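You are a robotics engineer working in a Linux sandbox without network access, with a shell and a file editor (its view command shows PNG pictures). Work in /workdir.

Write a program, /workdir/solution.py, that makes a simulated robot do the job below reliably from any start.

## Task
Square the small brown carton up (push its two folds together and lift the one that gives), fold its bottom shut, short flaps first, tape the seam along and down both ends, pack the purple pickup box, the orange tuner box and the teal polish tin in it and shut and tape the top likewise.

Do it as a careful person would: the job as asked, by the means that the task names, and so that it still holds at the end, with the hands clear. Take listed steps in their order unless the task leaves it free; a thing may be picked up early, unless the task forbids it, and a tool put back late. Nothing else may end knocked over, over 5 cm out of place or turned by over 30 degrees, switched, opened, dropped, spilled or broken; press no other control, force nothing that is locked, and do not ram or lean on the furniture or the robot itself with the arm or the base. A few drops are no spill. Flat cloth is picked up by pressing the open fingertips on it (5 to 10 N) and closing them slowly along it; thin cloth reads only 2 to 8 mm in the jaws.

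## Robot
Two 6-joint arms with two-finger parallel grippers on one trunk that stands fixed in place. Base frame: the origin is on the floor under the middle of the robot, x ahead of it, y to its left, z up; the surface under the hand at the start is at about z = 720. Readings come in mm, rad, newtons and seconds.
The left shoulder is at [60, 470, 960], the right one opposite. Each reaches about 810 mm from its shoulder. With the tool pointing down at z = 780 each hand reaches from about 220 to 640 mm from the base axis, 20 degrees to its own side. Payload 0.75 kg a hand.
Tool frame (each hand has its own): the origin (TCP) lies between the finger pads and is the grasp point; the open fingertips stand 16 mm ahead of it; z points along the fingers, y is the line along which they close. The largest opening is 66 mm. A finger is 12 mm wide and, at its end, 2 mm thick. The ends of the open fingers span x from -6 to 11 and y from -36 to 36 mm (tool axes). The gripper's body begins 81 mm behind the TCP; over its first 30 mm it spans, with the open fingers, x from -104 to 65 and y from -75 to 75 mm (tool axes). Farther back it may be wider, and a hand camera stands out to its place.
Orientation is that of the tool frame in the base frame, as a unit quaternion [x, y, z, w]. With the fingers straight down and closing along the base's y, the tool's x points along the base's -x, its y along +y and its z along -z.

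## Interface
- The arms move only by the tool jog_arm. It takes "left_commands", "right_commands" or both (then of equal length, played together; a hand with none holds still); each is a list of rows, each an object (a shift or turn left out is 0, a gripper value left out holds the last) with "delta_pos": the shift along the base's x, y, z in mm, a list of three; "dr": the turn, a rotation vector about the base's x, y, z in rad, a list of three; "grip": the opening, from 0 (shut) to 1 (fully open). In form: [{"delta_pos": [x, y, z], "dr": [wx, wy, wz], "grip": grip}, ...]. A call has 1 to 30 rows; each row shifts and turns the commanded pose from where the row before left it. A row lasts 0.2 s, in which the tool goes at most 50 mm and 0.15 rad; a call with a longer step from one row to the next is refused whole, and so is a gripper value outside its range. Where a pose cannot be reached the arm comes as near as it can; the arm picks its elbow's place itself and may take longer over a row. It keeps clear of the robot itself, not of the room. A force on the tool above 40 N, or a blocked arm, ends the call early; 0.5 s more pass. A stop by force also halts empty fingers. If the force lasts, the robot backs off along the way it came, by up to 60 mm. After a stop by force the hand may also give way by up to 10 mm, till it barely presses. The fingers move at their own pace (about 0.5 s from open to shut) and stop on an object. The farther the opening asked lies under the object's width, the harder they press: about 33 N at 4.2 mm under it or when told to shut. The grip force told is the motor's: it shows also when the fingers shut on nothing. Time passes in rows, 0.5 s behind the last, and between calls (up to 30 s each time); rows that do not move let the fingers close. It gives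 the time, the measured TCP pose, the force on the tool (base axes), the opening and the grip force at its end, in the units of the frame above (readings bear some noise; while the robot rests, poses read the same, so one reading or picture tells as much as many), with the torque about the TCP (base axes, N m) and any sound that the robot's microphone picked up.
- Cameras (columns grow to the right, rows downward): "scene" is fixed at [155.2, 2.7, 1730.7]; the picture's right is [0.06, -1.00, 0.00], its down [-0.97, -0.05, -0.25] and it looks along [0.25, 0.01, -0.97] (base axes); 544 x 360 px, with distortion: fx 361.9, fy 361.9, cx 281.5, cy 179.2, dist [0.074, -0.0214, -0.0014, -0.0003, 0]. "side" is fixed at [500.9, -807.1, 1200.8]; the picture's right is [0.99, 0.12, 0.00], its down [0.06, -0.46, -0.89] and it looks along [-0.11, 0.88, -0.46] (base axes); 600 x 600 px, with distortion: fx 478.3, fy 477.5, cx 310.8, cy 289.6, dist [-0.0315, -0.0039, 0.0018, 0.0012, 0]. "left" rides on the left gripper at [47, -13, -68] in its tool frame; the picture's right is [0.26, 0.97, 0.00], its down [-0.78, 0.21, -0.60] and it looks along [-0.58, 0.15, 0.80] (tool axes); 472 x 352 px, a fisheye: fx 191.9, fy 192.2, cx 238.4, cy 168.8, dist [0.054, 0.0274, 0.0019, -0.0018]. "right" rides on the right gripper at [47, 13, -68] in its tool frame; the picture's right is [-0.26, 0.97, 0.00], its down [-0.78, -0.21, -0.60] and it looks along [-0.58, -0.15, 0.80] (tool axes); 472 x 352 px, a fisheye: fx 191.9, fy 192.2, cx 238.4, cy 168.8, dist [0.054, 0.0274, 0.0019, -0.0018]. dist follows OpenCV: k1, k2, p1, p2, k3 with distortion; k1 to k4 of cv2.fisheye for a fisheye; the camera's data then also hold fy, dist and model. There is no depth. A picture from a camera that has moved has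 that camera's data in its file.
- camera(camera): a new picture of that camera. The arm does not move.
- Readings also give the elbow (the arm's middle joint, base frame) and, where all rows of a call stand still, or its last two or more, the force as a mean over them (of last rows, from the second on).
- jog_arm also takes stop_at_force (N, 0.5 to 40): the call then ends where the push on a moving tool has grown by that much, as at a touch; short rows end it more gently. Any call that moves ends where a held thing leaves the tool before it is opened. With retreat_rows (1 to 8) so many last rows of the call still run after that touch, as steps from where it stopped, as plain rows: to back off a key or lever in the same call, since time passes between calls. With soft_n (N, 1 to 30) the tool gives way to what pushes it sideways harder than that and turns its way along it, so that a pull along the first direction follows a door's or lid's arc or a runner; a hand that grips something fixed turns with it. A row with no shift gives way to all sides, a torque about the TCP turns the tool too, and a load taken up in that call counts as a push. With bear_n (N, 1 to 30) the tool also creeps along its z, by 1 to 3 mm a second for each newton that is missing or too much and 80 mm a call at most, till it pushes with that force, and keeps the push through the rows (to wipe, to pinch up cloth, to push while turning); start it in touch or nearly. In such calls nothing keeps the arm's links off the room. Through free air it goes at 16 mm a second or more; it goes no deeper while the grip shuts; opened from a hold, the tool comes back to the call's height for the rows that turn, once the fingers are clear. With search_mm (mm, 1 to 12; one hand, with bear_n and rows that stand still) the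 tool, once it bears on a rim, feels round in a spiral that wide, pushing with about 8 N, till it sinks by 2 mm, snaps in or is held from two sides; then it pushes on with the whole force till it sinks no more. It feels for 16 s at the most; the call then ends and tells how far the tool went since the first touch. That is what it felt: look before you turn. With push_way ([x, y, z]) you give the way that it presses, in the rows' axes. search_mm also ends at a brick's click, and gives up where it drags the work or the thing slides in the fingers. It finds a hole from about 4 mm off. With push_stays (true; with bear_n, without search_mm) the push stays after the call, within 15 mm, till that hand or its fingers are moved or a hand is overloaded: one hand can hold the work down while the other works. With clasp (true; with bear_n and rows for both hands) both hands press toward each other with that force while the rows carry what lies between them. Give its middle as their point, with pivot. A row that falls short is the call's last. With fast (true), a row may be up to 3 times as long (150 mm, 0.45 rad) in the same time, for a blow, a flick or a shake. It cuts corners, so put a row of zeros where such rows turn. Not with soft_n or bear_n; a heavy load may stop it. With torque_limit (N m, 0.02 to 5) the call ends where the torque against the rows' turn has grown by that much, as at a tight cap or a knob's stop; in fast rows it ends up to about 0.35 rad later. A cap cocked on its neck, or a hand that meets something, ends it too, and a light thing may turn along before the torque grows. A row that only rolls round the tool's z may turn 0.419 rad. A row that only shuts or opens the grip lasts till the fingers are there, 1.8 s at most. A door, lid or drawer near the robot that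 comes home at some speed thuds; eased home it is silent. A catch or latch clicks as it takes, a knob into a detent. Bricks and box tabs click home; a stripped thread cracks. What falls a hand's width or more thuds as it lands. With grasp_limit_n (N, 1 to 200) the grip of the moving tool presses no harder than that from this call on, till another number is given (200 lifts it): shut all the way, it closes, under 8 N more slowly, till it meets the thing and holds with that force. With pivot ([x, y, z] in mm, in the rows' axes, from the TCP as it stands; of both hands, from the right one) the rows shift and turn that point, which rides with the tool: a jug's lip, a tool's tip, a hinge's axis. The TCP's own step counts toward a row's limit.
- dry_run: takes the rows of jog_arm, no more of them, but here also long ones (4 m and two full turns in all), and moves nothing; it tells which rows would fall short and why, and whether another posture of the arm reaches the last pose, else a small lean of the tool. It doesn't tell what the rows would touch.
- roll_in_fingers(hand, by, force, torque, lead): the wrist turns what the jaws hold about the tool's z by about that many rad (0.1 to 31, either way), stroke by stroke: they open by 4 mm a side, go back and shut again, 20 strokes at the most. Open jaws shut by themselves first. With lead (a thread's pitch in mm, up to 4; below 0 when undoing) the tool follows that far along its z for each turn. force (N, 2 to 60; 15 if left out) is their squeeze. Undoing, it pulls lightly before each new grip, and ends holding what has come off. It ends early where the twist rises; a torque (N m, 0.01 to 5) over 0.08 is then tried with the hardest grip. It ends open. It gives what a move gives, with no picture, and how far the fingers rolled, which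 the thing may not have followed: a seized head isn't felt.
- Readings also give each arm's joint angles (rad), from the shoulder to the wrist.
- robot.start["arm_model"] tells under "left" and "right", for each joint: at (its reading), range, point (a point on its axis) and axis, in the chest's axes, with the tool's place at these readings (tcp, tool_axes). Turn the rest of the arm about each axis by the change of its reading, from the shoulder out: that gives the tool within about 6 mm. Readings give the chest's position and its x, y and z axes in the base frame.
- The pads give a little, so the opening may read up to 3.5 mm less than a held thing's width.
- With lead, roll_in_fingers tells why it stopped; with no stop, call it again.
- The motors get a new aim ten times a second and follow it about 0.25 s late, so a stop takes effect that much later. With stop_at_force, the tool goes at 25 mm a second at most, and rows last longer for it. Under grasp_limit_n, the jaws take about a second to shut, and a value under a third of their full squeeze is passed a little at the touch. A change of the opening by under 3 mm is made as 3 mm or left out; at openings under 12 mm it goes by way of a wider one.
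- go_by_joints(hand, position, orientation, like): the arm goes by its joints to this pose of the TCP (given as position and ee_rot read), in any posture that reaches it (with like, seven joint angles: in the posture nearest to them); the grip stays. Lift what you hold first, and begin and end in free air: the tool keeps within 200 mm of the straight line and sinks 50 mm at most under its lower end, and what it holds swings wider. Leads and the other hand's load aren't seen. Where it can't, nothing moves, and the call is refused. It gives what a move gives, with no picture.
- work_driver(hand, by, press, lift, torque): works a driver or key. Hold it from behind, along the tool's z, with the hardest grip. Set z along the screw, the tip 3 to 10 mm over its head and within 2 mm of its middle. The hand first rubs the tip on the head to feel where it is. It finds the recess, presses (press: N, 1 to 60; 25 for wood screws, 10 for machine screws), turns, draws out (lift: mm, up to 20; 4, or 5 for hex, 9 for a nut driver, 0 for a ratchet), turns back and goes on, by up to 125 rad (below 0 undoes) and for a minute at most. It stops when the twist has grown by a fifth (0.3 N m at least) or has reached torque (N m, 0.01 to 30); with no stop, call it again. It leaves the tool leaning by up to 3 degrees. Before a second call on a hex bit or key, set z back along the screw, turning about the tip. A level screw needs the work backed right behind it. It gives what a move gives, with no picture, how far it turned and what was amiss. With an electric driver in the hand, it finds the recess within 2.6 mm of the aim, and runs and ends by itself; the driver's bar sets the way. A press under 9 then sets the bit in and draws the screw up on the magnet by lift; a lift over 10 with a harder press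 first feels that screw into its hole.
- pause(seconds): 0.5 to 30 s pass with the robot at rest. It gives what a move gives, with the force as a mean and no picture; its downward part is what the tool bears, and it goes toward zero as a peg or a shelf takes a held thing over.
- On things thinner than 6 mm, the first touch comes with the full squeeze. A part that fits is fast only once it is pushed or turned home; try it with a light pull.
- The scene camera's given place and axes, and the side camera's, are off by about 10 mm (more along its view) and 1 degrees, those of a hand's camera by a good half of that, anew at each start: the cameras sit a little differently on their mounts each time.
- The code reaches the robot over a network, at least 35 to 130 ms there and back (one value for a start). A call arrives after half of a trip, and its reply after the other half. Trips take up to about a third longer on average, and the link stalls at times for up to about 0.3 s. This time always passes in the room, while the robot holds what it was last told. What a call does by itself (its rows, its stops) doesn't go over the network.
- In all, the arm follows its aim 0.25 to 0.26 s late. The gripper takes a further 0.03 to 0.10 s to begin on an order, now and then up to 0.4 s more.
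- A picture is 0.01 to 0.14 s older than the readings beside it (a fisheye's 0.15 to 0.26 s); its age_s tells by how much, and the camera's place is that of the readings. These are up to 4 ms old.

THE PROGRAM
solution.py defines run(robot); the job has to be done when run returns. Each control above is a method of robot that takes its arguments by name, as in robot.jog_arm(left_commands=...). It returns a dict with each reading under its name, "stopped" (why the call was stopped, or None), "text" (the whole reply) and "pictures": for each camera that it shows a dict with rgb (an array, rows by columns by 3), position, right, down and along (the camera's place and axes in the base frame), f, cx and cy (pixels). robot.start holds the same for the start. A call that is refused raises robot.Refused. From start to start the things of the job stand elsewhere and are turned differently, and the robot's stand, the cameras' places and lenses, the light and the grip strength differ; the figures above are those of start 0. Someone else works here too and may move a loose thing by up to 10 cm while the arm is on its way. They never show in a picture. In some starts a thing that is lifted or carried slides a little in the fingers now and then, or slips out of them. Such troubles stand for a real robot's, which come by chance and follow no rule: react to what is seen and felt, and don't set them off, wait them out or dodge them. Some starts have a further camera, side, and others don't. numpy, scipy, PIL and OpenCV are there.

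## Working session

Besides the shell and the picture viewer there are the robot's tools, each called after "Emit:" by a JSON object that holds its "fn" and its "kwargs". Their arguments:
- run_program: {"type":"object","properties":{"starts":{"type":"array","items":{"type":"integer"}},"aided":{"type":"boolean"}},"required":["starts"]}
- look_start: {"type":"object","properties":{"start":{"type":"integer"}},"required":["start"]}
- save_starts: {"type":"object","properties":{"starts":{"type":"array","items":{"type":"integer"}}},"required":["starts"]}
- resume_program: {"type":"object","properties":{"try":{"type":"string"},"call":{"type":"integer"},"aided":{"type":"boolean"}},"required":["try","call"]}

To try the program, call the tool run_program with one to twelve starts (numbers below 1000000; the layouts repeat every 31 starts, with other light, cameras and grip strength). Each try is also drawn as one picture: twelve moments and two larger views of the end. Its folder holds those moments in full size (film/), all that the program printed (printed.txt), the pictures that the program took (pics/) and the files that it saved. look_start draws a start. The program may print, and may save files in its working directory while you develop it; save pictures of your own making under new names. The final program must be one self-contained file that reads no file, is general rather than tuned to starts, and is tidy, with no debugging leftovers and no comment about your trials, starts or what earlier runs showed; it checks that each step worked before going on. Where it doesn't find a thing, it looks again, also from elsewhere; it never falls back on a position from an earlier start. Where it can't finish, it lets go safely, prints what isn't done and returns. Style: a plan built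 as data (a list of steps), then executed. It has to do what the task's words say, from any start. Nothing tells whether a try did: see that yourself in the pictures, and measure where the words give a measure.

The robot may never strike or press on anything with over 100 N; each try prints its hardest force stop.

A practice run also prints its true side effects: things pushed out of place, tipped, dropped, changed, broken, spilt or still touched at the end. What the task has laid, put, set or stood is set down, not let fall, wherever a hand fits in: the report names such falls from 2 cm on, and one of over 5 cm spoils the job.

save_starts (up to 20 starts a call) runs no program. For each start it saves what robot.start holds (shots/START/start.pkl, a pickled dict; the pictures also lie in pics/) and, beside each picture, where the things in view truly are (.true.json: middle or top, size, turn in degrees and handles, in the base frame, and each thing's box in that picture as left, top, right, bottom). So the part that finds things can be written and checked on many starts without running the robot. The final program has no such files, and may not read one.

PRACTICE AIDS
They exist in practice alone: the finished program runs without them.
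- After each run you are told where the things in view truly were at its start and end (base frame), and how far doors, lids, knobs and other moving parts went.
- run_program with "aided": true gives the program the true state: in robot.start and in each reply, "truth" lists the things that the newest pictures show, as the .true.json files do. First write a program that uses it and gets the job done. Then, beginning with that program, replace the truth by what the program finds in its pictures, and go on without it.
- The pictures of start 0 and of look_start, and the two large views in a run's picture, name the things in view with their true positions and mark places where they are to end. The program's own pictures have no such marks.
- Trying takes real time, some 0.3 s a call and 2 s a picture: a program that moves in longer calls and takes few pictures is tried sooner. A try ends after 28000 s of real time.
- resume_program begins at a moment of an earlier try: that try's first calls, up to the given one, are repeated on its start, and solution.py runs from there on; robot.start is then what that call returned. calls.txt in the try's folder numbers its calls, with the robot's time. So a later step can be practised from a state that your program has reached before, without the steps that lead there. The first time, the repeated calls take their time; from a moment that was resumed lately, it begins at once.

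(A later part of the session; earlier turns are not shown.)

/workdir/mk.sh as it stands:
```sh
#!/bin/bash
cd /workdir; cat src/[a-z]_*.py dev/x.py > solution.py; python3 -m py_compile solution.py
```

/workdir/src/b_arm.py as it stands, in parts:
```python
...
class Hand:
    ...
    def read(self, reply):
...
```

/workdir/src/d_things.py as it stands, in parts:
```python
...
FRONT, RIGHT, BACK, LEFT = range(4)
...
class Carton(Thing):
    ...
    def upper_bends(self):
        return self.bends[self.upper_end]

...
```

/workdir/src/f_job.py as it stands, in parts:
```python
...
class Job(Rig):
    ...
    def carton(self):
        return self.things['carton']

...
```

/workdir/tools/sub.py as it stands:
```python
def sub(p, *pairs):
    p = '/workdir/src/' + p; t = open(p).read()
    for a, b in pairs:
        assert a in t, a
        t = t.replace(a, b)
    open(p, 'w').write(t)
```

```bash
cd /workdir && cat src/f_job.py src/z_dev.py
```

```text
# ---------------------------------------------------------------------------------------------------------------------
# What is known of the bench, and the moves and looks that all steps share
# ---------------------------------------------------------------------------------------------------------------------
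PARK = (285, 552, 1090, 20, 10, 0)
LOOKOUTS = [(450, 200, 920, -80, 50, 160), (280, -30, 940, 10, 25, -5), (330, 100, 970, -30, 20, 0),
            (420, 220, 920, -125, 35, -35), (270, -30, 930, 20, 50, -130), (260, 290, 920, -80, 30, -25)]


def posture(hand, row):
    """Joint angles for a row of x, y, z, azimuth, tilt and roll of the left hand; mirrored for the right one."""
    x, y, z, toward, tilt, roll = row
    return hand.track([Pose(vec(x, y * hand.side, z), aim(toward * hand.side, tilt, roll * hand.side))], False)[0][0]


def lack(have, ample):
    """A cost that is 0 where there is ample room and 1 where there is none."""
    return max(0.0, 1 - have / ample) ** 2


def strain(hand, poses, boxes):
    """The cost of following the poses past the boxes, and the joint angles to begin with."""
    options, steps = [], in_step({hand: poses}, 200, 50)[hand]
    hardest = int(np.argmax([norm(pose.force) for pose in steps]))
    for flipped in (False, True):
        q, room = hand.track(steps, flipped)
        cost = lack(room, 0.2) + 0.02 * (flipped != (hand.joints[4] < 0))
        if cost < 30:
            stretch = norm(hand.pose(q[hardest] + hand.give(q[hardest], steps[hardest])).p - hand.pose(q[hardest]).p)
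            cost += lack(62 - stretch, 12) + lack(hand.clearance(q, boxes, max(pose.gap or 0 for pose in poses)).min(), 25)
        options.append((cost, q[0]))
    return min(options, key=lambda option: option[0])


def room_for(thing, boxes):
    """How far the thing keeps off the boxes, seen from above."""
    corners = np.array([box.corners() for box in thing.boxes()])[:, BOX_EDGES]
    points = corners[:, :, :1] + (corners[:, :, 1:] - corners[:, :, :1]) * np.linspace(0, 1, 5)[:, None]
    return min(replace(box, size=box.size + Z * 400).distance(points).min() for box in boxes)


def descend(cost, values, steps):
    """Values near the given ones at which the cost is low, by trying ever shorter steps along each of them."""
    values = np.array(values, float)
    best = cost(values)
    for size in (1, 0.5, 0.25):
        for _ in range(6):
            tries = [values + step * size for step in np.concatenate([np.diag(steps), -np.diag(steps)])]
            costs = [cost(attempt) for attempt in tries]
            if min(costs) >= best:
                break
            best, values = min(costs), tries[int(np.argmin(costs))]
    return best, values


def minimise(cost, *ranges):
    """The least cost and its values, from the best few points of a grid."""
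    starts = sorted(product(*ranges), key=cost)[:3]
    return min((descend(cost, start, [(r[1] - r[0]) / 2 for r in ranges]) for start in starts), key=lambda found: found[0])


class Job(Rig):
    def __init__(self, robot):
        super().__init__(robot)
        self.errors = {name: np.zeros(6) for name in ('scene', 'side') if name in robot.start['pictures']}
        self.things, self.leaflet, self.calibrated = {}, [], False
        self.gun_home, self.gun_left, self.gun_astray = None, None, False
        self.work, self.creased, self.doubted = None, set(), []

    @property
    def carton(self):
        return self.things['carton']

    def resting(self, *but):
        """The things that no hand holds."""
        return [thing for name, thing in self.things.items() if name not in (*but, self.left.holds, self.right.holds)]

    def obstacles(self, *but):
        return self.leaflet + [box for thing in self.resting(*but) for box in thing.boxes()]

    def views(self, *hands, fixed=None):
        """New pictures from the hands' cameras and from those that stand still."""
        if hands:
            self.wait(0.5)
        return [view_of(self.call('camera', camera=name)['pictures'][name], name, self.hands, self.errors.get(name))
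                for name in [*(self.errors if fixed is None else fixed), *(hand.name for hand in hands)]]

    def go(self, hand, joints, gap=JAWS):
        """Go through free air to the joint angles, round the carton rather than between its flaps."""
        self.swing(hand, joints, self.obstacles() + [thing.hull() for thing in self.resting() if isinstance(thing, Carton)], gap)

    def park(self, *hands):
        for hand in hands or self.hands:
            if np.abs(posture(hand, PARK) - hand.joints).max() > 0.15:
                self.go(hand, posture(hand, PARK))

    def reach(self, hand, poses, *touched):
        """Go to the first pose in a posture from which the hand can follow the rest."""
        cost, q = strain(hand, poses, self.obstacles(*touched))
        if cost > 2.5:
            raise Trouble(f'the {hand.name} hand has no room for its next move')
        self.go(hand, q, poses[0].gap)

    def grasp(self, hand, what, least, most, force=200):
        self.grip({hand: 0}, grasp_limit_n=force)
        if not least < hand.gap < most:
            raise Trouble(f'the {what} is not between the fingers')
        hand.holds = what

    def effort(self, paths, *touched):
        boxes = self.obstacles(*touched)
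        return sum(strain(hand, poses, boxes)[0] for hand, poses in paths.items())

    def both(self, pairs):
        """Paths for the two hands from pairs of poses."""
        return {hand: list(poses) for hand, poses in zip(self.hands, zip(*pairs))}

    def look(self, name, views, guesses=(), radius=0, angle=0):
        """Bring a thing's place up to date, searching so far round the guesses. False if it is not seen there."""
        guesses = list(guesses or [self.things[name]])
        if radius:
            afar, yaws = [view for view in views if not view.hand], np.arange(-angle, angle + 1, 3)
            peaks = sorted((peak for guess in guesses for peak in sweep(guess, afar, radius, yaws)), key=lambda peak: -peak[0])
            guesses = guesses[:1] + [guess for _, guess in peaks[:5]]
        (found,), result = best_fit(guesses, views, self.resting(name, 'board'))
        seen = result.match > (0.4 if name == 'carton' and self.calibrated else 0.3) and result.count > 12
        if seen:
            self.things[name] = found
        self.noted(name, found, result)
        return seen

    def see(self, name, *guesses):
        """Find a thing again, with the hands out of the way."""
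        self.park()
        views = self.views()
        if not any(self.look(name, views, guesses, radius, angle) for radius, angle in ((39, 15), (126, 36), (220, 90))):
            raise Trouble(f'the {name} is not where or as it should be')
        return self.things[name]

    def check(self, name, *hands):
        """A last look at a thing from the hands that are about to touch it."""
        before = self.things[name]
        if not self.look(name, self.views(*hands)) or norm(self.things[name].middle - before.middle) > 20:
            raise Trouble(f'the {name} has moved')
        return self.things[name]

    def check_closely(self, name, hand):
        """A last look at a box or the tin. A poor match stops the hand, but only once at the same place."""
        before = self.things[name]
        found, match = fit_close(before, *self.views(hand, fixed=()))
        log('  close', name, '%.2f' % match, (found.middle - before.middle).round())
        if match < 0.7 and all(norm(place - before.middle) > 10 for place in self.doubted):
            self.doubted.append(before.middle)
            raise Trouble(f'the {name} has moved')
        self.things[name] = found
        return found

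    def find(self, name, thing, around, radius):
        """Look for a thing that lies flat: with the hands parked, then from elsewhere, and at last farther round."""
        def all_views():
            self.park()
            yield self.views(self.right if name == 'gun' else self.left)
            for hand, row in product(self.hands, LOOKOUTS[1:3]):
                self.park(self.other(hand))
                self.go(hand, posture(hand, row))
                yield self.views(hand, fixed=())

        tried = []
        for views in all_views():
            if self.spot_in(views, name, thing, around, radius):
                return
            tried.append(views)
        if not any(self.spot_in(views, name, thing, around, 2.5 * radius) for views in tried):
            raise Trouble(f'the {name} is not to be seen')

    def find_again(self, name):
        """Find a box, the tin or the gun near its last place, on the board or beside it."""
        self.find(name, self.things[name], self.things[name].middle, 170)
        thing, (board,) = self.things[name], self.things['board'].boxes()
        if name in goods():
            raised = board.distance(at_height(thing.middle, board.middle[2])) < 0
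            self.things[name] = replace(thing, middle=thing.laid().middle + Z * board.size[2] * raised)
            self.park()
            self.look(name, self.views(self.left))
        return self.things[name]

    def masked(self, view, name):
        """The view without the other things, which might be taken for the named one."""
        view = copy(view)
        view.usable = view.usable.copy()
        for box in self.obstacles(name, 'board', *(goods() if name == 'board' else ())):
            view.leave_out(box.corners(), 0)
        return view

    def spot_in(self, views, name, thing, around, radius):
        """Whether the thing shows by its colours in any of the views from above, and then by its edges in all of them."""
        guesses = [guess for view in views if view.name != 'side' for guess in spot(thing, self.masked(view, name), around, radius)]
        return bool(guesses) and self.look(name, views, guesses)


def survey(job):
    """Find all things, and learn from them where the cameras and the fingertips truly are."""
    job.things.clear()
    job.park()
    fixed = job.views()
    job.leaflet = find_leaflet(fixed[0])
    wanted = [('carton', flat_carton(), vec(400, -150, 0), 280), ('board', order_board(), vec(420, 200, 0), 280),
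              *((name, thing, vec(420, 200, 0), 330) for name, thing in goods().items())]
    for name, *search in wanted:
        if not job.spot_in(fixed[:1], name, *search):
            job.find(name, *search)
            job.park()
    views = list(fixed)
    for hand in job.hands:
        for row in LOOKOUTS:
            job.go(hand, posture(hand, row))
            views += job.views(hand, fixed=())
        job.park(hand)
    marks = ['carton', 'board', 'purple box', 'orange box']
    fitted, offs = calibrate([job.things[name] for name in marks], views, job.hands)
    if fixed[0] not in offs or min(sum(view.hand is hand for view in offs) for hand in job.hands) < 4:
        raise Trouble('the pictures do not agree with each other')
    job.errors = {view.name: offs[view] for view in fixed if view in offs}
    job.things.update(zip(marks, fitted))
    job.calibrated = True
    views = job.views()
    for name, *search in wanted:
        if name not in marks or not job.look(name, views):
            job.find(name, *search)
    job.find('gun', Gun(vec(0, 0, TABLE + 29), np.eye(3)), vec(420, -470, 0), 240)
    job.gun_home = job.gun_left = job.things['gun']


# ===== development harness =====
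import builtins, glob, io, os, pickle, time, traceback
np.set_printoptions(precision=1, suppress=True, linewidth=200)
def log(*a):
    t = ' '.join(str(np.round(x, 1)) if isinstance(x, (float, np.floating)) else str(x) for x in a)
    t = re.sub(r'\s+', ' ', t).replace('[ ', '[').replace(' ]', ']'); t = re.sub(r'\.([\] ])', r'\1', t).replace('-0 ', '0 ').replace('-0]', '0]')
    with open('log.txt', 'a') as f: builtins.print(SPY.n, t, file=f)
print = log
class _P(pickle.Pickler):
    def persistent_id(s, o):
        if isinstance(o, Spy): return 'robot'
        if isinstance(o, type) and globals().get(o.__name__) is o: return o.__name__
class _U(pickle.Unpickler):
    def persistent_load(s, i): return globals().get('SPY') if i == 'robot' else globals()[i]
def dumps(o): f = io.BytesIO(); _P(f).dump(o); return f.getvalue()
def loads(b): return _U(io.BytesIO(b)).load()
class Spy:
    def __init__(s, robot): s.r, s.n, s.truth, s.start, s.Refused, s.job, s.shots = robot, 0, {}, robot.start, robot.Refused, None, []; s.take(robot.start)
    def take(s, r):
        for t in r.get('truth') or []:
            k = t['name'].replace('small brown ', ''); old = s.truth.get(k)
            if old and 'centre' in t and not k.startswith(('carton', 'red')) and norm(vec(*t['centre']) - old['centre']) > 12 and not any(h.holds for h in s.job.hands): s.moved = getattr(s, 'moved', []) + [(s.n, k)]
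            s.truth[k] = dict(t, n=s.n)
    def __getattr__(s, name):
        if name not in ('jog_arm', 'camera', 'pause', 'go_by_joints'): raise AttributeError(name)
        def call(**k):
            try: r = getattr(s.r, name)(**k)
            except s.Refused as e: s.n += 1; log('  REFUSED', name, str(e)[:150]); raise
            s.n += 1; s.take(r)
            extra = [l for l in r['text'].split('\n') if l and not l.startswith(('clock', 'left_', 'right_', 'chest', 'left joints', 'right joints', 'stops so far', 'stopped in'))]
            if name != 'camera' and (extra or r['stopped'] and 'as was asked' not in r['stopped']): log('  !', (r['stopped'] or '')[:110], ' '.join(extra)[:160])
            if name == 'camera' and s.job:
                pickle.dump((r['pictures'][k['camera']], s.truth, dumps(s.job.hands)), open('s%04d_%s.pkl' % (s.n, k['camera']), 'wb'))
            return r
        return call
NAMES = {'carton': 'carton', 'board': 'order board', 'purple box': 'purple pickup box', 'orange box': 'orange tuner box', 'tin': 'teal polish tin', 'gun': 'red tape gun'}
def true_carton(T, shear=90, still=False):
    ALL = T
    T = {k[7:]: t for k, t in T.items() if k.startswith('carton ') and 'pivot' in t}
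    n = max(t.get('n', 0) for t in T.values()); T = {k: t for k, t in T.items() if t.get('n', 0) == n or still}
    th = [180 - t['now'] if k == 'back wall' else t['now'] for k, t in T.items() if k.endswith('wall')]
    m = Carton(vec(0, 0, 0), np.eye(3), th[0] if th else shear, np.zeros((2, 4))); A, B = [], []; g = m.slant; o = np.cross(g, Z)
    for k, t in T.items():
        w = k.split()
        if w[1] == 'wall': p, ax = m.at(*{'right': (1, -1), 'back': (1, 1), 'left': (-1, 1)}[w[0]]), Z
        else:
            e = 1 if w[1] == 'bottom' else -1; m.bends[(e + 1) // 2, ['front', 'right', 'back', 'left'].index(w[0])] = t['now']
            p, ax = {'front': (m.at(0, -1, e * 50.5) - Y * 1.7, -X), 'back': (m.at(0, 1, e * 50.5) + Y * 1.7, X), 'right': (m.at(1, 0, e * 47) + o * 1.7, -g), 'left': (m.at(-1, 0, e * 47) - o * 1.7, g)}[w[0]]; ax = ax * e
        A += [p - ax * 30, p + ax * 30]; B += [vec(*t['pivot']) - vec(*t['axis']) * 30, vec(*t['pivot']) + vec(*t['axis']) * 30]
    A, B = np.array(A), np.array(B)
    if np.linalg.svd(A - A.mean(0))[1][1] < 10: return true_carton(ALL, shear, True) if not still else m
    R = Rotation.align_vectors(B - B.mean(0), A - A.mean(0))[0].as_matrix()
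    if abs(R[2, 2]) > 0.7 and R[:, 0] @ heading(-55) < 0: return Carton(B.mean(0) - R @ A.mean(0), R * (-1, -1, 1), m.shear, np.roll(m.bends, 2, 1))
    return Carton(B.mean(0) - R @ A.mean(0), R, m.shear, m.bends)
def true_things(t):
    out = {'carton': true_carton(t, still=True)}
    for k, o in {**goods(), 'board': Block(vec(0, 0, TABLE + 4.5), np.eye(3), vec(150, 290, 9), 'any'), 'gun': Gun(vec(0, 0, TABLE + 29), np.eye(3))}.items():
        if NAMES[k] in t: out[k] = o.placed(vec(*t[NAMES[k]]['centre']), t[NAMES[k]]['yaw'])
    return out

def gauge(job, p=None):
    if not hasattr(job, 'shift0'):
        T = true_things(SPY.truth); ks = [k for k in ('carton', 'board') if k in T]; job.shift0 = np.mean([(job.things[k].middle - T[k].middle) * (1, 1, 0) for k in ks[:1]], 0)
    return job.shift0
def truth_of(job, name):
    if name == 'carton': t = true_carton(SPY.truth, job.carton.shear)
    else:
        T = SPY.truth[NAMES[name]]; t = job.things[name].placed(vec(*T['centre']), T['yaw']); t.middle[2] = T['centre'][2]; t.tilt = T['tilt']
    t.middle = t.middle + getattr(job, 'shift0', 0); return t
def told(c):
    tip = np.degrees(np.arccos(np.abs(c.axes[2]).max()))
    return 'C%s d%.0f%s th%.0f%s' % (c.middle.round().astype(int), c.yaw, ' tip%.0f' % tip if tip > 1.5 else '', c.shear, ''.join(' %s%s' % (n, b.round().astype(int)) for n, b in zip('TB', c.bends) if np.abs(b).max() > 2.5 and b.min() < 87))
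def sh(job, tag='', *hands):
    log(tag, *['%s e%s f%s%s' % (h.name[0], (h.at.p - h.goal.p).round(), h.force.round(), ' o%.0f' % h.gap if h.gap < 65 else '') for h in hands], told(truth_of(job, 'carton')) if SPY.truth and 'carton' in job.things else '')
def rs(job, tag):
    if not SPY.truth: return
    c = truth_of(job, 'carton'); way = unit(at_height(job.carton.axes[:, 0], 0)); F = np.array([way, Z]); o = []
    P = [c.at(a, b) for a in (-1, 1) for b in (-1, 1)]; pair = max((P[0], P[3]), (P[1], P[2]), key=lambda p: norm(p[0] - p[1]) * (1 if c.shear < 90 else -1)); pair = sorted(pair, key=lambda p: p @ way)
    for h, p in zip(job.hands, pair): o += [h.name[0], 'tip%s e%s f%s' % ((F @ (h.at.point(TIP_HIGH) - p)).round(), (F @ h.miss).round(), (F @ h.force).round())]
    log(tag, *o, 'z', np.sort([p[2] - TABLE for p in P])[:2].round(), 'near %.0f' % (pair[0][2] - TABLE), 'th%.0f' % c.shear, 'x%.0f' % (job.left.miss @ np.cross(Z, way)))
def gun_true(t, guess):
    from scipy.optimize import least_squares
    c = vec(*t['centre']); hv = vec(*t['handles'][0]) - c
    def res(r):
        R = guess @ rotation(r); u = R[:, 0]
        return np.r_[R @ vec(-93.8, -18.2, 0) - hv, np.degrees(np.arccos(np.clip(R[2, 2], -1, 1))) - t['tilt'], 2 * np.hypot(u[0], u[1]) * wrap(azimuth(u) - t['yaw']), (np.abs(R[2]) @ vec(307, 125, 58) - np.diff(t['foot_top_z'])) / 2, r / 100]
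    return Gun(c, guess @ rotation(least_squares(res, np.zeros(3)).x))
def true_gun(job):
    h = job.right; g = gun_true(SPY.truth['red tape gun'], (h.held.carried(h.at) if h.held else job.things.get('gun', job.gun_home)).axes); return replace(g, middle=g.middle + job.shift0)
def rg(job, tag):
    if not SPY.truth: return log(tag)
    h = job.right; g = true_gun(job); c = truth_of(job, 'carton'); T = -at_height(c.axes[:, 0], 0); F = np.array([T, np.cross(T, Z), Z]); r = F @ (g.point(*Gun.ROLLER) - c.middle - Z * 52.3); G = g.within(h.at)
    e = turn_between(held_gun(PITCH).axes, G.axes) @ G.axes
    log(re.sub(r'\.\d+|,', '', str(tag)), 'R%s L%.0f t%.0f y%.0f' % (r.round(), np.degrees(np.arctan2(-g.axes[:, 0] @ T, -g.axes[2, 0])), np.degrees(g.axes[2, 2]), np.degrees(g.axes[:, 2] @ T)), 'in', (G.point(*Gun.GRIP) @ G.axes).round(), e.round(), 'e%s f%s o%.0f' % ((F @ h.miss).round(), (F @ h.force).round(), h.gap), 'C%s d%.0f' % (c.middle[:2].round(), c.yaw), c.bends[c.upper_end, ::2].round() if c.bends[c.upper_end, ::2].min() < 88 else '')
def rf(job, tag):
    if not SPY.truth: return log(tag)
    t, h, g = SPY.truth['red tape gun'], job.right, job.things['gun']
    log(tag, np.r_[g.middle[:2], g.yaw, g.axes[2, 1:] * 10].round() if tag == 'found' else 'p%s e%s f%s o%.0f' % (h.at.p.round(), h.miss.round(), h.force.round(), h.gap), 'T', vec(*t['centre'], t['yaw'], t['tilt']), 'H', vec(*t['handles'][0]), '' if t['n'] >= SPY.n - 3 else 'old')
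def ri(job, tag, h, name):
    if not SPY.truth: return log(tag)
    t = SPY.truth[NAMES[name]]; c = truth_of(job, 'carton'); m = vec(*t['centre']) + job.shift0; F = turn(Z, c.yaw)
    log(tag, h.name[0], 'e%s f%s o%.0f' % (h.miss.round(), h.force.round(), h.gap), 'in', (h.at.R.T @ (m - h.at.p)).round(), 'C', ((m - c.middle) @ F).round()[:2], 'z', t['foot_top_z'], 'tilt', t['tilt'], 'dy%.0f' % wrap(t['yaw'] - azimuth(h.at.R[:, 1]) + 90, 180), 'C%s d%.0f' % (c.middle[:2].round(), c.yaw), '' if t['n'] == SPY.n else 'old')
def noted(job, name, found, result):
    if not SPY.truth or name != 'carton' and NAMES[name] not in SPY.truth: return log('  look', name, 'm%.2f n%d' % (result.match, result.count), told(found) if name == 'carton' else found.middle.round())
    if not hasattr(job, 'shift0'): return
    if name == 'gun' and job.right.held:
        t = true_gun(job); return log('  look gun m%.2f n%d' % (result.match, result.count), 'roller err', ((found.point(*Gun.ROLLER) - t.point(*Gun.ROLLER)) @ t.axes).round(), (turn_between(t.axes, found.axes) @ t.axes).round())
    t = truth_of(job, name); e = np.r_[(found.middle - t.middle)[:2], 0 if name == 'tin' else wrap(found.yaw - t.yaw, 180)]
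    log('  look', name[:6], 'm%.2f n%d' % (result.match, result.count), 'err', e.round(), *(('th%.0f' % (found.shear - t.shear), '' if t.lying else (found.bends - t.bends)[t.upper_end].round(), told(t)) if name == 'carton' else ()))
Job.noted = noted
def noted_trouble(job, e):
    log('TROUBLE', '' if isinstance(e, Trouble) else 'CRASH ' + repr(e), [(f.name, f.lineno) for f in traceback.extract_tb(e.__traceback__)[1:5]], getattr(SPY, 'moved', '')); job.views(*job.hands); sh(job, '', *job.hands)
Job.noted_trouble = noted_trouble
def run(robot):
    global SPY
    SPY = Spy(robot); job = SPY.job = Job(SPY); first = 0; marks = {}
    for f in glob.glob('/workdir/runs/%s/marks.pkl' % globals().get('RESUME', 'none')):
        for n, (k, blob, truth) in pickle.load(open(f, 'rb')).items():
            old = loads(blob)
            if abs(old.reply['clock'] - robot.start['clock']) < 3 and all(norm(h.reading.p - g.reading.p) < 1 for h, g in zip(old.hands, job.hands)) and n:
                SPY.n, first, SPY.job, SPY.truth = n, k, old, {**truth, **{k: dict(t, n=n) for k, t in SPY.truth.items()}}; marks = {m: v for m, v in pickle.load(open(f, 'rb')).items() if m <= n}; log('resumed', f, k)
    job = SPY.job
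    try:
        for k, (what, do, *arguments) in list(enumerate(PLAN))[first:globals().get('LAST')]:
            job.reply = {key: v for key, v in job.reply.items() if key != 'pictures'}; marks[SPY.n] = (k, dumps(job), dict(SPY.truth)); pickle.dump(marks, open('marks.pkl', 'wb'))
            t0 = time.process_time(); log('==', k, what, 't%d' % job.reply['clock'])
            if not globals().get('RETRY'): do(job, *arguments)
            elif not attempt(job, what, do, *arguments): raise Trouble('gave up')
            if k == 0 and SPY.truth:
                T = true_things(SPY.truth); gauge(job); log('  gauge', job.shift0, *[n[0] + str(np.r_[(t.middle - T[n].middle - job.shift0)[:2], 0 if n == 'tin' else wrap(t.yaw - T[n].yaw, 180)].round()) for n, t in job.things.items() if n in T])
        job.reply = {key: v for key, v in job.reply.items() if key != 'pictures'}; marks[SPY.n] = (k + 1, dumps(job), dict(SPY.truth)); pickle.dump(marks, open('marks.pkl', 'wb'))
        log('== end t%d cpu%d' % (job.reply['clock'], time.process_time()), getattr(SPY, 'moved', ''))
    except Exception as e:
        log('FAILED', repr(e) if isinstance(e, Trouble) else traceback.format_exc()[-500:], [(f.name, f.lineno) for f in traceback.extract_tb(e.__traceback__)[2:5]], getattr(SPY, 'moved', '')); job.views(*job.hands); sh(job, '', *job.hands)
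```

```bash
cd /workdir && cat src/e_sight.py
```

```text
# ---------------------------------------------------------------------------------------------------------------------
# Looking: pictures, finding things in them, and the calibration of cameras and joints
# ---------------------------------------------------------------------------------------------------------------------
def mounted(view, zero_error, mount_error):
    """Where a hand's camera truly was, given the errors of the joints' zeros and of its mount."""
    told, true = view.hand.pose(view.told), view.hand.pose(view.told + zero_error)
    camera = view.given.moved(np.r_[told.R @ mount_error[:3], told.R @ mount_error[3:]])
    return camera.moved(np.r_[true.p - told.p, turn_between(told.R, true.R)], told.p)


def view_of(picture, name, hands, error):
    view = View(picture)
    view.name, view.hand = name, next((hand for hand in hands if hand.name == name), None)
    if view.hand:
        view.told = view.hand.joints - view.hand.zero_error
        view.camera = mounted(view, view.hand.zero_error, view.hand.mount_error)
    else:
        view.camera = view.given.moved(error)
    for hand in hands:
        elbow, wrist, tcp, forearm, _, tool = hand.links(hand.joints)
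        parts = gripper_parts(hand.gap, hand.side)
        for part in parts[:3] if hand is view.hand else parts:
            view.leave_out(tcp + part @ tool.T, 7 if hand is view.hand else 2)
        if hand is not view.hand:
            cube = CORNERS @ forearm.T * 36
            for a, b in ((hand.shoulder, elbow), (elbow, wrist), (wrist, tcp - tool[:, 2] * 150)):
                view.leave_out(np.concatenate([a + cube, b + cube]), 2)
    return view


def refine(things, views, spread=(12, 12, 4), blurs=(4, 3, 2, 1.5, 1, 0.8, 0.7), start=None, others=()):
    """The things moved onto their edges in the views, and how well they match there. Others may hide them."""
    count = len(spread) * len(things)
    screens = [box.corners()[BOX_FACES] for other in others for box in other.boxes()]

    def moved(values):
        return [thing.moved(by) for thing, by in zip(things, values[:count].reshape(len(things), -1))]

    def model(values):
        shown, result = moved(values), []
        for view, by in zip(views, values[count:].reshape(-1, 6)):
            outline = outline_of(shown, view.camera.place)
            result.append((view, view.camera.moved(by), Outline(outline.edges, np.concatenate([outline.faces, *screens]))))
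        return result

    wobbles = [vec(2, 2, 2, 0.4, 0.4, 0.4) * (view.name != 'scene' and len(views) > 1) for view in views]
    spreads = np.concatenate([np.tile(spread, len(things)), *wobbles])
    result = fit(model, np.zeros(len(spreads)), spreads, blurs, None if start is None else np.r_[start, np.zeros(6 * len(views))])
    return moved(result.values), result


def best_fit(guesses, views, others=()):
    fits = (refine([rival], views, rival.spread, others=others) for guess in guesses for rival in guess.rivals(views))
    return max(fits, key=lambda found: found[1].score)


def fit_close(thing, view):
    """A box or the tin as a hand sees it from close by, and how well its edges and colours match.

    At this range a few mm shift the picture far, so the fit starts from many places and heights."""
    def model(by):
        camera = view.camera.moved([0, 0, by[3], 0, 0, 0])
        return [(view, camera, thing.moved(by[:3]).outline(camera.place))]

    starts = product(range(-10, 11, 5), range(-10, 11, 5), [0], (-5, 2, 9))
    result = max((fit(model, np.zeros(4), (8, 8, 3, 6), start=start) for start in starts), key=lambda result: result.score)
    found = thing.moved(result.values[:3])
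    top = found.middle[2] + found.size[2] / 2 - result.values[3]
    return found, result.match + locate(view, found.paint(), top, found.middle, 0, [found.yaw], 2.5)[0][0]


def sweep(thing, views, radius, yaws, count=4):
    """The few places near a thing's own that lay its outline best on edges in views from afar, with their scores."""
    dx, dy = np.meshgrid(*[np.arange(-radius, radius + 1, 3.0)] * 2)
    scores = np.zeros((len(yaws), *dx.shape))
    for view in views:
        slopes = [cv2.Sobel(view.marks, -1, *order, scale=0.2) for order in ((1, 0), (0, 1))]
        layers = []
        for angle in np.arange(0, 180, 22.5):
            size = norm(slopes[0] * cosd(angle) + slopes[1] * sind(angle)).astype(np.float32)
            size = size ** 2 / (size ** 2 + 0.07 ** 2)
            layers.append((cv2.GaussianBlur(size, (0, 0), 0.8) - cv2.GaussianBlur(size, (0, 0), 5)) * view.usable)
        for score, yaw in zip(scores, yaws):
            outline = thing.moved([0, 0, yaw]).outline(view.camera.place)
            which, share, pixels, normals = outline.pieces(view, view.camera, 9, everywhere=True)
            points = outline.points(which, share)
            steps = [(view.camera.pixel(points + way * 40) - view.camera.pixel(points - way * 40)) / 80 for way in (X, Y)]
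            for pixel, normal, a, b in zip(pixels, normals, *steps):
                layer = layers[round(azimuth(normal) / 22.5) % 8]
                score += sample(layer, pixel + dx[..., None] * a + dy[..., None] * b)
    found = []
    for _ in range(count):
        k, row, column = np.unravel_index(scores.argmax(), scores.shape)
        found.append((scores[k, row, column], thing.moved([dx[row, column], dy[row, column], yaws[k]])))
        scores[max(k - 2, 0):k + 3, max(row - 3, 0):row + 4, max(column - 3, 0):column + 4] = -np.inf
    return found


def tint_meter(views):
    """A function that counts the pixels of a gun's strongly coloured parts: those that show such a colour, and all."""
    def cover(gun):
        sums, bodies = np.zeros(2), [(body, 255) for body in gun.bodies()]
        for view, tint in zip(views, tints):
            mask, behind = np.zeros(tint.shape[:2], np.uint8), (view.camera.place - gun.middle) @ gun.axes[:, 2] < 0
            for body, value in bodies + [(gun.middle + Gun.SIDE_PLATE @ gun.axes.T, 0)] * int(behind):
                hull = cv2.convexHull(np.round(view.camera.pixel(body).clip(-5e3, 5e3) * 16).astype(np.int32))
                cv2.fillConvexPoly(mask, hull, value, cv2.LINE_AA, 4)
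            sums += mask.ravel().astype(np.float32) @ tint.reshape(-1, 2) / 255
        return sums

    tints = []
    for view in views:
        strength = view.redness + view.yellowness
        vivid = above(strength, np.percentile(strength[view.usable > 0], 80) + 0.25, 0.3)
        tints.append(np.dstack([vivid * view.usable, view.usable]).astype(np.float32))
    return cover


def tinted(gun, views):
    """The shift and turn at which the held gun's silhouette covers the strong colours in the views, and how much of it does."""
    def cover(by):
        return meter(gun.moved([*by[:3], 0, *by[3:]]))

    meter = tint_meter(views)
    _, by = minimise(lambda by: 8 * norm(by / vec(8, 4, 4, 8, 2)) ** 2 + cover(by) @ (-2, 1),
                     (0, 12), (0, 8), (0, 8), (0, 5, -5, 10, -10, 15), (0, 3))
    vivid, area = cover(by)
    return by, vivid / (area + 200)


def spot_fallen(views, around, radius):
    """The gun in whichever way it rests, found by its red handle and fitted by its strong colours, or None."""
    def fitted(gun):
        cost, by = descend(lambda by: meter(gun.moved(by)) @ (-2, 1), (0, 0, 0), (12, 12, 6))
        return cost, gun.moved(by)

    meter, guesses = tint_meter(views), []
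    for view in views:
        peaks = locate(view, [('red', slab(0, 0, 105, 22))], TABLE + 38, around, radius, range(0, 180, 10), 4.0)
        score, yaw, place = max(peaks, key=lambda peak: peak[0])
        for (axes, height), about in product(Gun.RESTING, (0, 180) if score > 0.25 else ()):
            gun = Gun(Z * (TABLE + height), turn(Z, yaw + about) @ axes)
            guesses.append(gun.moved([*(place - gun.point(*Gun.HANDLE - 8 * X))[:2], 0]))
    fits = [fitted(gun) for gun in sorted(guesses, key=lambda gun: meter(gun) @ (-2, 1))[:14]]
    log('  fallen', *['%d:%s' % (c, np.r_[g.middle[:2], g.yaw, g.axes[2, 1:] * 10].round()) for c, g in sorted(fits, key=lambda f: f[0])[:5:2]])
    _, gun = min(fits, key=lambda found: found[0], default=(0, None))
    return gun if gun and gun.red_handle(views) > 5 else None


def on_handle(gun, view):
    """The gun moved till its handle lies on the red band that the holding hand sees, and how clear the band's sides are.

    The band's width at either end tells how far that end is from the camera."""
    def redness(along, across):
        points = gun.middle + (face + along[:, None, None] * X + across[:, None] * Y) @ gun.axes.T
        return cv2.GaussianBlur(sample(red, view.camera.pixel(points)), (0, 0), 2).clip(0)

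    def side(best):
        lean, column = np.unravel_index(best, sums.shape)
        return across[column] + leans[lean] * vec(-0.05, 0.05)

    red, face, eye = view.rgb.astype(np.float32) @ np.float32((1, -2, 1)), vec(*Gun.FACE), (view.camera.place - gun.middle) @ gun.axes
    along, across, leans = np.arange(-8, -90, -1.0), np.arange(-25, 25, 0.1), np.arange(-160, 161, 2)
    band = redness(along, across)
    slope = np.gradient(band / (band.max(1, keepdims=True) + 20), axis=1)
    columns = np.arange(len(across))[:, None] + leans[:, None, None] * np.linspace(-0.5, 0.5, len(along))
    sums = sample(slope, np.stack(np.broadcast_arrays(columns, np.arange(len(along))), -1)).sum(2)
    left, right = side(sums.argmax()), side(sums.argmin())
    middle, scale, ahead = (left + right) / 2, Gun.BREADTH / np.maximum(right - left, 5), np.arange(-23, 37, 0.25)
    end = ahead[np.gradient(redness(ahead, middle[0] + np.arange(-4, 5)).mean(1)).argmin()]
    head, tail, tip = (eye + (face + (x, middle[k], 0) - eye) * scale[k] for x, k in ((along[0], 0), (along[-1], 1), (end, 0)))
    way = unit(head - tail)
    turned = gun.moved([0, 0, 0, *np.degrees(np.cross(X, way))])
    shift = gun.point(*head + way * ((tip - head) @ way)) - turned.point(*face)
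    return replace(turned, middle=turned.middle + shift), min(sums.max(), -sums.min())


def slot_depth(carton, view):
    """How much darker the flat carton is where the slots between its upper flaps should be."""
    along, out = np.meshgrid(np.arange(-14, 15, 2.0), np.r_[-112:-58:4, 60:114:4])
    points = carton.at(-1, 1) + along[..., None] * carton.axes[:, 0] + out[..., None] * carton.axes[:, 2]
    pixels = view.camera.pixel(points)
    tones = sample(view.tone, pixels)[(sample(view.usable, pixels) > 0.99).all(1)]
    return np.median(tones) - tones.mean(0).min() if len(tones) else 0.0


def spot(thing, view, around, radius):
    """Find a thing that lies on the table by its colours and then its edges: a list with the best find, if there is one."""
    top = TABLE + 8 if isinstance(thing, Carton) else thing.middle[2] + thing.size[2] / 2 * (not isinstance(thing, Tin))
    plain = len(thing.paint()) == 1
    yaws = [0] if isinstance(thing, Tin) else range(0, 180 if plain else 360, 4 if plain else 6)
    peaks = locate(view, thing.paint(), top, around, radius, yaws, 4.0 if plain and len(yaws) > 1 else 2.5)
    peaks, fits = sorted(peaks, key=lambda peak: -peak[0]), []
    needed = 0.97 if isinstance(thing, Block) and thing.colour != 'any' else 0
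    for k, (score, yaw, place) in enumerate(peaks):
        if score < max(0.25, 0.8 * peaks[0][0]) or len(fits) > 3 or any(abs(wrap(yaw - peak[1])) < 20 for peak in peaks[:k]):
            continue
        guess = thing.placed(place, yaw)
        if isinstance(thing, Carton):
            guess = max(guess, guess.moved([0, 0, 180]), key=lambda carton: slot_depth(carton, view))
        (found,), result = best_fit([guess], [view])
        if result.match > max(0.3, needed - score) and (not isinstance(thing, Gun) or found.red_handle([view]) > 3):
            fits.append((score + result.match / 3, found))
    return [found for _, found in sorted(fits, key=lambda found: found[0])[-1:]]


def find_leaflet(view):
    """A leaning wall that stands for the leaflet, set on the edge of its white face that is nearest to the robot."""
    white = cv2.morphologyEx((view.colours['white'] * view.usable > 0.7).astype(np.uint8), cv2.MORPH_CLOSE, np.ones((5, 5)))
    _, labels, stats, _ = cv2.connectedComponentsWithStats(white)
    points = view.camera.on_level(np.argwhere(labels > 0)[:, ::-1], TABLE)
    inside = (points[:, 0] > 480) & (points[:, 0] < 1100) & (np.abs(points[:, 1]) < 650)
    parts = labels[labels > 0]
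    if inside.sum() < 300:
        return []
    hull = cv2.convexHull(points[inside & (parts == np.bincount(parts[inside]).argmax()), :2].astype(np.float32))[:, 0]
    hull = cv2.approxPolyDP(hull, 8, True)[:, 0]
    a, b = max(zip(hull, np.roll(hull, -1, 0)), key=lambda side: side[0][1] - side[1][1])
    axes = turn(Z, azimuth(a - b) - 90) @ turn(Y, 20)
    return [Box(at_height((a + b) / 2, TABLE) + axes @ vec(50, 0, 140), axes, vec(100, max(norm(a - b), 420) + 30, 300))]


def align(view, things):
    """How the view's camera has to be moved to see the things where they are taken to be, or None."""
    outline = outline_of(things, view.camera.place)

    def model(by):
        return [(view, view.given.moved(by), outline)]

    spread, step = ([16] * 3 + [4] * 3, 3) if view.hand else ([14] * 3 + [1.5] * 3, 1)
    tries = np.concatenate([np.zeros((1, 3)), CORNERS, np.eye(3) * 2, np.eye(3) * -2]) * step
    rough = max((fit(model, np.zeros(6), spread, (7, 6, 5, 4, 3, 2, 1.5), np.r_[0, 0, 0, angles]) for angles in tries),
                key=lambda result: result.score)
    fine = fit(model, np.zeros(6), spread, (2, 1.5, 1, 1), rough.values)
    return fine.values if fine.match > 0.42 and fine.count > 50 else None


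def bundle(things, starts, hands, blurs, loose=(30, 30, 3)):
    """Fit the things, the cameras and the joints' zeros together, from how each view is taken to lie off.

    Sets the hands' errors and the views' cameras; a view that fits ill with the rest is left out."""
    wobble, first = [1.5, 1.5, 1.5, 0.3, 0.3, 0.3], 24 + 3 * len(things)

    def parts(values):
        arms = {hand: (np.radians(part[:6]), part[6:]) for hand, part in zip(hands, values[:24].reshape(2, 12))}
        moved = [thing.moved(by) for thing, by in zip(things, values[24:first].reshape(-1, 3))]
        return moved, arms, dict(zip(starts, values[first:].reshape(-1, 6)))

    def model(values):
        moved, arms, offs = parts(values)
        outline = outline_of(moved, None)
        return [(view, (mounted(view, *arms[view.hand]) if view.hand else view.given).moved(by), outline)
                for view, by in offs.items()]

    while True:
        spread = np.concatenate([[1.5, 1.5, 1.5, 4, 1.5, 3, 4, 4, 7, 0.6, 0.6, 0.6] * 2, list(loose) * len(things),
                                 *(wobble if view.hand else [10, 10, 10, 1, 1, 1] for view in starts)])
        start = np.concatenate([*(np.r_[np.degrees(hand.zero_error), hand.mount_error] for hand in hands),
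                                np.zeros(3 * len(things)), *starts.values()])
        moved, arms, offs = parts(fit(model, np.zeros(len(spread)), spread, blurs, start).values)
        odd = {view: norm(by / wobble) for view, by in offs.items() if view.hand}
        if max(odd.values(), default=0) < 4.5:
            break
        del starts[max(odd, key=odd.get)]
    for hand in hands:
        hand.zero_error, hand.mount_error = arms[hand]
    return moved, offs


def calibrate(things, views, hands, loose=(30, 30, 3)):
    """Make all views agree, first on the first thing alone. Gives the things and how each view of use lay off."""
    starts = {view: align(view, things[:1]) for view in views}
    (lead,), offs = bundle(things[:1], {v: by for v, by in starts.items() if by is not None}, hands, (1, 1.5, 1.5, 1, 1), loose)
    before = views[0].camera
    for view in views:
        view.camera = mounted(view, view.hand.zero_error, view.hand.mount_error) if view.hand else view.given
        view.camera = view.camera.moved(offs.get(view, np.zeros(6)))
    others = [thing.placed(views[0].camera.on_level(before.pixel(thing.middle), thing.middle[2]), thing.yaw) for thing in things[1:]]
    if loose[0]:
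        others, _ = refine(others, views, blurs=(6, 5, 4, 3, 2, 1.5))
    else:
        others = things[1:]
    starts = {view: offs.get(view, np.zeros(6)) for view in views if view.hand or view in offs}
    return bundle([lead, *others], starts, hands, (3, 2, 1.5, 1, 1, 0.8), loose)
```

```bash
cd /workdir && grep -n "upper_end" src/[a-y]_*.py
```

```text
src/d_things.py:158:    def upper_end(self):
src/d_things.py:163:        return self.bends[self.upper_end]
src/d_things.py:182:            carton.bends[self.upper_end, :len(by) - 4] += by[4:]
src/d_things.py:211:        return faces[4 + 4 * (self.upper_end if end is None else end) + wall, :2].mean(0), unit(np.cross(b - a, c - a))
src/d_things.py:217:        return replace(self.moved([0, 0, 0, 0, *(bends - self.bends[self.upper_end])]), tape=False)
src/d_things.py:224:        folded = not self.lying and self.bends[self.upper_end, [FRONT, BACK]].max() > 42
src/d_things.py:251:def standing_carton(x, y, yaw, upper_end):
src/d_things.py:252:    up = 1 if upper_end == BOTTOM else -1
src/d_things.py:253:    bends = np.zeros((2, 4)) if upper_end == BOTTOM else np.array([[0.0] * 4, [90.0] * 4])
src/d_things.py:254:    return Carton(vec(x, y, TABLE + LONG_HINGE + (FLAP if upper_end == BOTTOM else CARD / 2)),
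src/g_square.py:223:    corner = carton.middle - along * (LONG / 2 + CARD) - across * (SHORT / 2 + CARD) + Z * (34 if carton.upper_end == TOP else -12)
src/g_square.py:251:                              + max(0, 52 - tilt) / 16 * (start.upper_end == TOP))
src/h_flaps.py:19:        first = carton.bends[carton.upper_end, wall]
src/h_flaps.py:42:    bends = job.carton.bends[job.carton.upper_end].copy()
src/h_flaps.py:60:    bend = carton.bends[carton.upper_end, LEFT if hand.side > 0 else RIGHT]
src/h_flaps.py:159:        if job.carton.upper_end == BOTTOM and (wall not in job.creased or job.carton.shear < 80):
src/i_tape.py:326:    return min(shares) > 0.8 and job.carton.bends[carton.upper_end].min() > 78
src/j_pack.py:44:    if job.carton.upper_end == TOP:
```

```bash
cd /workdir && cat > /tmp/e2.py <<'EOF'
exec(open('/workdir/tools/sub.py').read())
sub('d_things.py',("bends - self.bends[self.upper_end]","bends - self.upper_bends"),("self.bends[self.upper_end, [FRONT, BACK]].max()","self.upper_bends[[FRONT, BACK]].max()"))
sub('h_flaps.py',("carton.bends[carton.upper_end, wall]","carton.upper_bends[wall]"),("job.carton.bends[job.carton.upper_end].copy()","job.carton.upper_bends.copy()"),("carton.bends[carton.upper_end, LEFT if hand.side > 0 else RIGHT]","carton.upper_bends[LEFT if hand.side > 0 else RIGHT]"))
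sub('i_tape.py',("job.carton.bends[carton.upper_end].min()","job.carton.upper_bends.min()"))
EOF
python3 /tmp/e2.py; ./mk.sh; sed -n 205,262p src/g_square.py; sed -n 1,60p src/j_pack.py
```

```text
    job.settle({hand: [before, pinch]}, speed=70)
    job.grasp(hand, 'flap', 0.3, 8)
    sh(job, 'pinched', hand)
    job.move({hand: carry[0]}, speed=70)
    job.settle({hand: [*carry[1:], end + Z * 12]}, speed=110, spin=28)
    sh(job, 'low', hand)
    job.move({hand: end}, speed=20)
    job.let_go(hand, 36)
    sh(job, 'down', hand)
    job.shift({hand: -end.R[:, 2] * 80}, speed=80)
    job.things['carton'] = stood = standing_carton(*job.work, BOTTOM)
    job.see('carton', *(stood.sheared(shear) for shear in (76, 64, 88)))


def cornering(carton, hand, tilt, back=0, push=0):
    """Open fingers astride an upright edge: the far left one for the left hand, the near right one for the right hand."""
    along = carton.axes[:, 0] * hand.side
    across = np.cross(along, Z)
    corner = carton.middle - along * (LONG / 2 + CARD) - across * (SHORT / 2 + CARD) + Z * (34 if carton.upper_end == TOP else -12)
    return Pose.touching(corner + unit(along + across) * (20 - back), aim(azimuth(along + across), tilt), TIP_HIGH, 40,
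                         unit(along * LONG + across * SHORT) * push)


def site(job, x, y, yaw):
    """A place for the standing carton, shifted sideways as far as the things beside it call for."""
    def cost(shift):
        return lack(room_for(standing_carton(x, y + shift, yaw, TOP), job.obstacles('carton', *goods())), 36) + abs(shift) / 120

    return x, y + min(range(-30, 61, 5), key=cost), yaw


def bring(job, *place, ease=1):
    """Slide the standing carton to a place between both hands, unless it is near enough."""
    def path(carton, hand, tilt):
        stroke = np.clip(yaw - carton.yaw, -30, 30)
        stages = [carton.moved(np.r_[(x, y) - carton.middle[:2], stroke] * share) for share in (0, 0.5, 1)]
        return [cornering(carton, hand, tilt, 56) + Z * 60, cornering(carton, hand, tilt, 48), cornering(carton, hand, tilt, 3),
                *(cornering(stage, hand, tilt, 0, 4) for stage in stages), cornering(stages[-1], hand, tilt, 45)]

    x, y, yaw = site(job, *place)
    for slack in (1, 1, 1.3, 1.6, 2, 2.3):
        if max(norm(job.carton.middle[:2] - (x, y)) / 14, abs(yaw - job.carton.yaw) / 4) < max(slack, ease):
            return
        tilts, start = {}, job.carton
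        for hand in job.hands:
            tilts[hand] = min((52, 60, 44, 36), key=lambda tilt: round(job.effort({hand: path(start, hand, tilt)}, 'carton'), 1)
                              + max(0, 52 - tilt) / 16 * (start.upper_end == TOP))
            job.reach(hand, path(start, hand, tilts[hand]), 'carton')
        carton = job.check('carton')
        _, ready, near, *stages, back = zip(*(path(carton, hand, tilts[hand]) for hand in job.hands))
        job.settle(job.both([ready]))
        job.move(job.both([near]), speed=40)
        sh(job, 'near', *job.hands)
        job.move(job.both(stages), speed=35, spin=10)
        sh(job, 'shoved', *job.hands)
        job.release(*job.hands)
        job.move(job.both([back, [pose + Z * 60 for pose in back]]), speed=80)
        job.see('carton', carton.placed(vec(x, y, 0), carton.yaw + np.clip(yaw - carton.yaw, -30, 30)))


# ---------------------------------------------------------------------------------------------------------------------
# Turning the carton over and packing it
# ---------------------------------------------------------------------------------------------------------------------
TURNING, PACKING = (385, -125, -70), (418, -195, -52)
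AXLE, FLOOR, CARRYING, STOWING_TILT = 60, TABLE + 2 * CARD, TABLE + 245, 24
SLOTS = {'purple box': 54, 'orange box': -54, 'tin': 0}


def clasping(carton, stance, height, angle, back, push):
    """The left tip, on which the carton turns, and the right fingers, which turn it by its other end wall."""
    along, middle = carton.axes[:, 0], at_height(carton.middle, TABLE + height)
    half = along * (LONG / 2 + CARD + back)
    driver = turn(along, angle) @ aim(carton.yaw + 180, 90 - 12 * cosd(angle), 180)
    return (Pose.touching(middle - half + Z * 8, aim(carton.yaw + stance[0], stance[1]), TIP_HIGH, 0, along * push),
            Pose.touching(middle + half, driver, TIP, 40, -along * push))


def turning(carton, stance):
    start = 2 * LONG_HINGE + FLAP - AXLE
    return [clasping(carton, stance, *stage) for stage in (
        (start + 60, 0, 45, 0), (start, 0, 25, 0), (start, 0, 4, 0), (start, 0, 0, 13),
        *((180, angle, 0, 13) for angle in range(0, 181, 15)),
        (AXLE + 35, 180, 0, 13), (AXLE, 180, 0, 13), (AXLE, 180, 0, 1), (AXLE + 4, 180, 30, 0), (AXLE + 150, 180, 45, 0))]


def turning_site(job):
    """The least cost of turning the carton over, and the place for it."""
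    def cost(place):
        carton = standing_carton(*place, BOTTOM)
        return (job.effort(job.both(turning(carton, (-15, 54))), 'carton') + lack(room_for(carton, job.obstacles('carton')), 36)
                + job.effort({hand: [cornering(carton, hand, 52, 45)] for hand in job.hands}, 'carton')
                + norm(np.subtract(place, TURNING) / (400, 400, 100)))

    return minimise(cost, (385, 345), (-125, -80, -35), (-70, -54))


def turn_over(job):
    def stance_for(carton):
        return min(((round(job.effort(job.both(turning(carton, stance)), 'carton'), 1), stance)
                    for stance in product((-15, -25, 0, 15), (54, 48, 60))), key=lambda found: found[0])

    if job.carton.upper_end == TOP:
        return
    bring(job, *with_gun_aside(job, turning_site)[1])
    stance = stance_for(job.carton)[1]
    for hand, path in job.both(turning(job.carton, stance)).items():
        job.reach(hand, path, 'carton')
    carton = job.check('carton', *job.hands)
    _, ready, near, clasped, lifted, *rolls, low, down, eased, back, clear = turning(carton, stance)
    job.settle(job.both([ready]))
    job.move(job.both([near, clasped]), speed=25)
    sh(job, 'clasped %s' % (stance,), *job.hands)
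    job.move(job.both([lifted]), speed=50)
    sh(job, 'lifted', *job.hands)
    job.move(job.both(rolls), spin=28)
    sh(job, 'rolled', *job.hands)
    job.move(job.both([low]), speed=50)
    sh(job, 'low', *job.hands)
```

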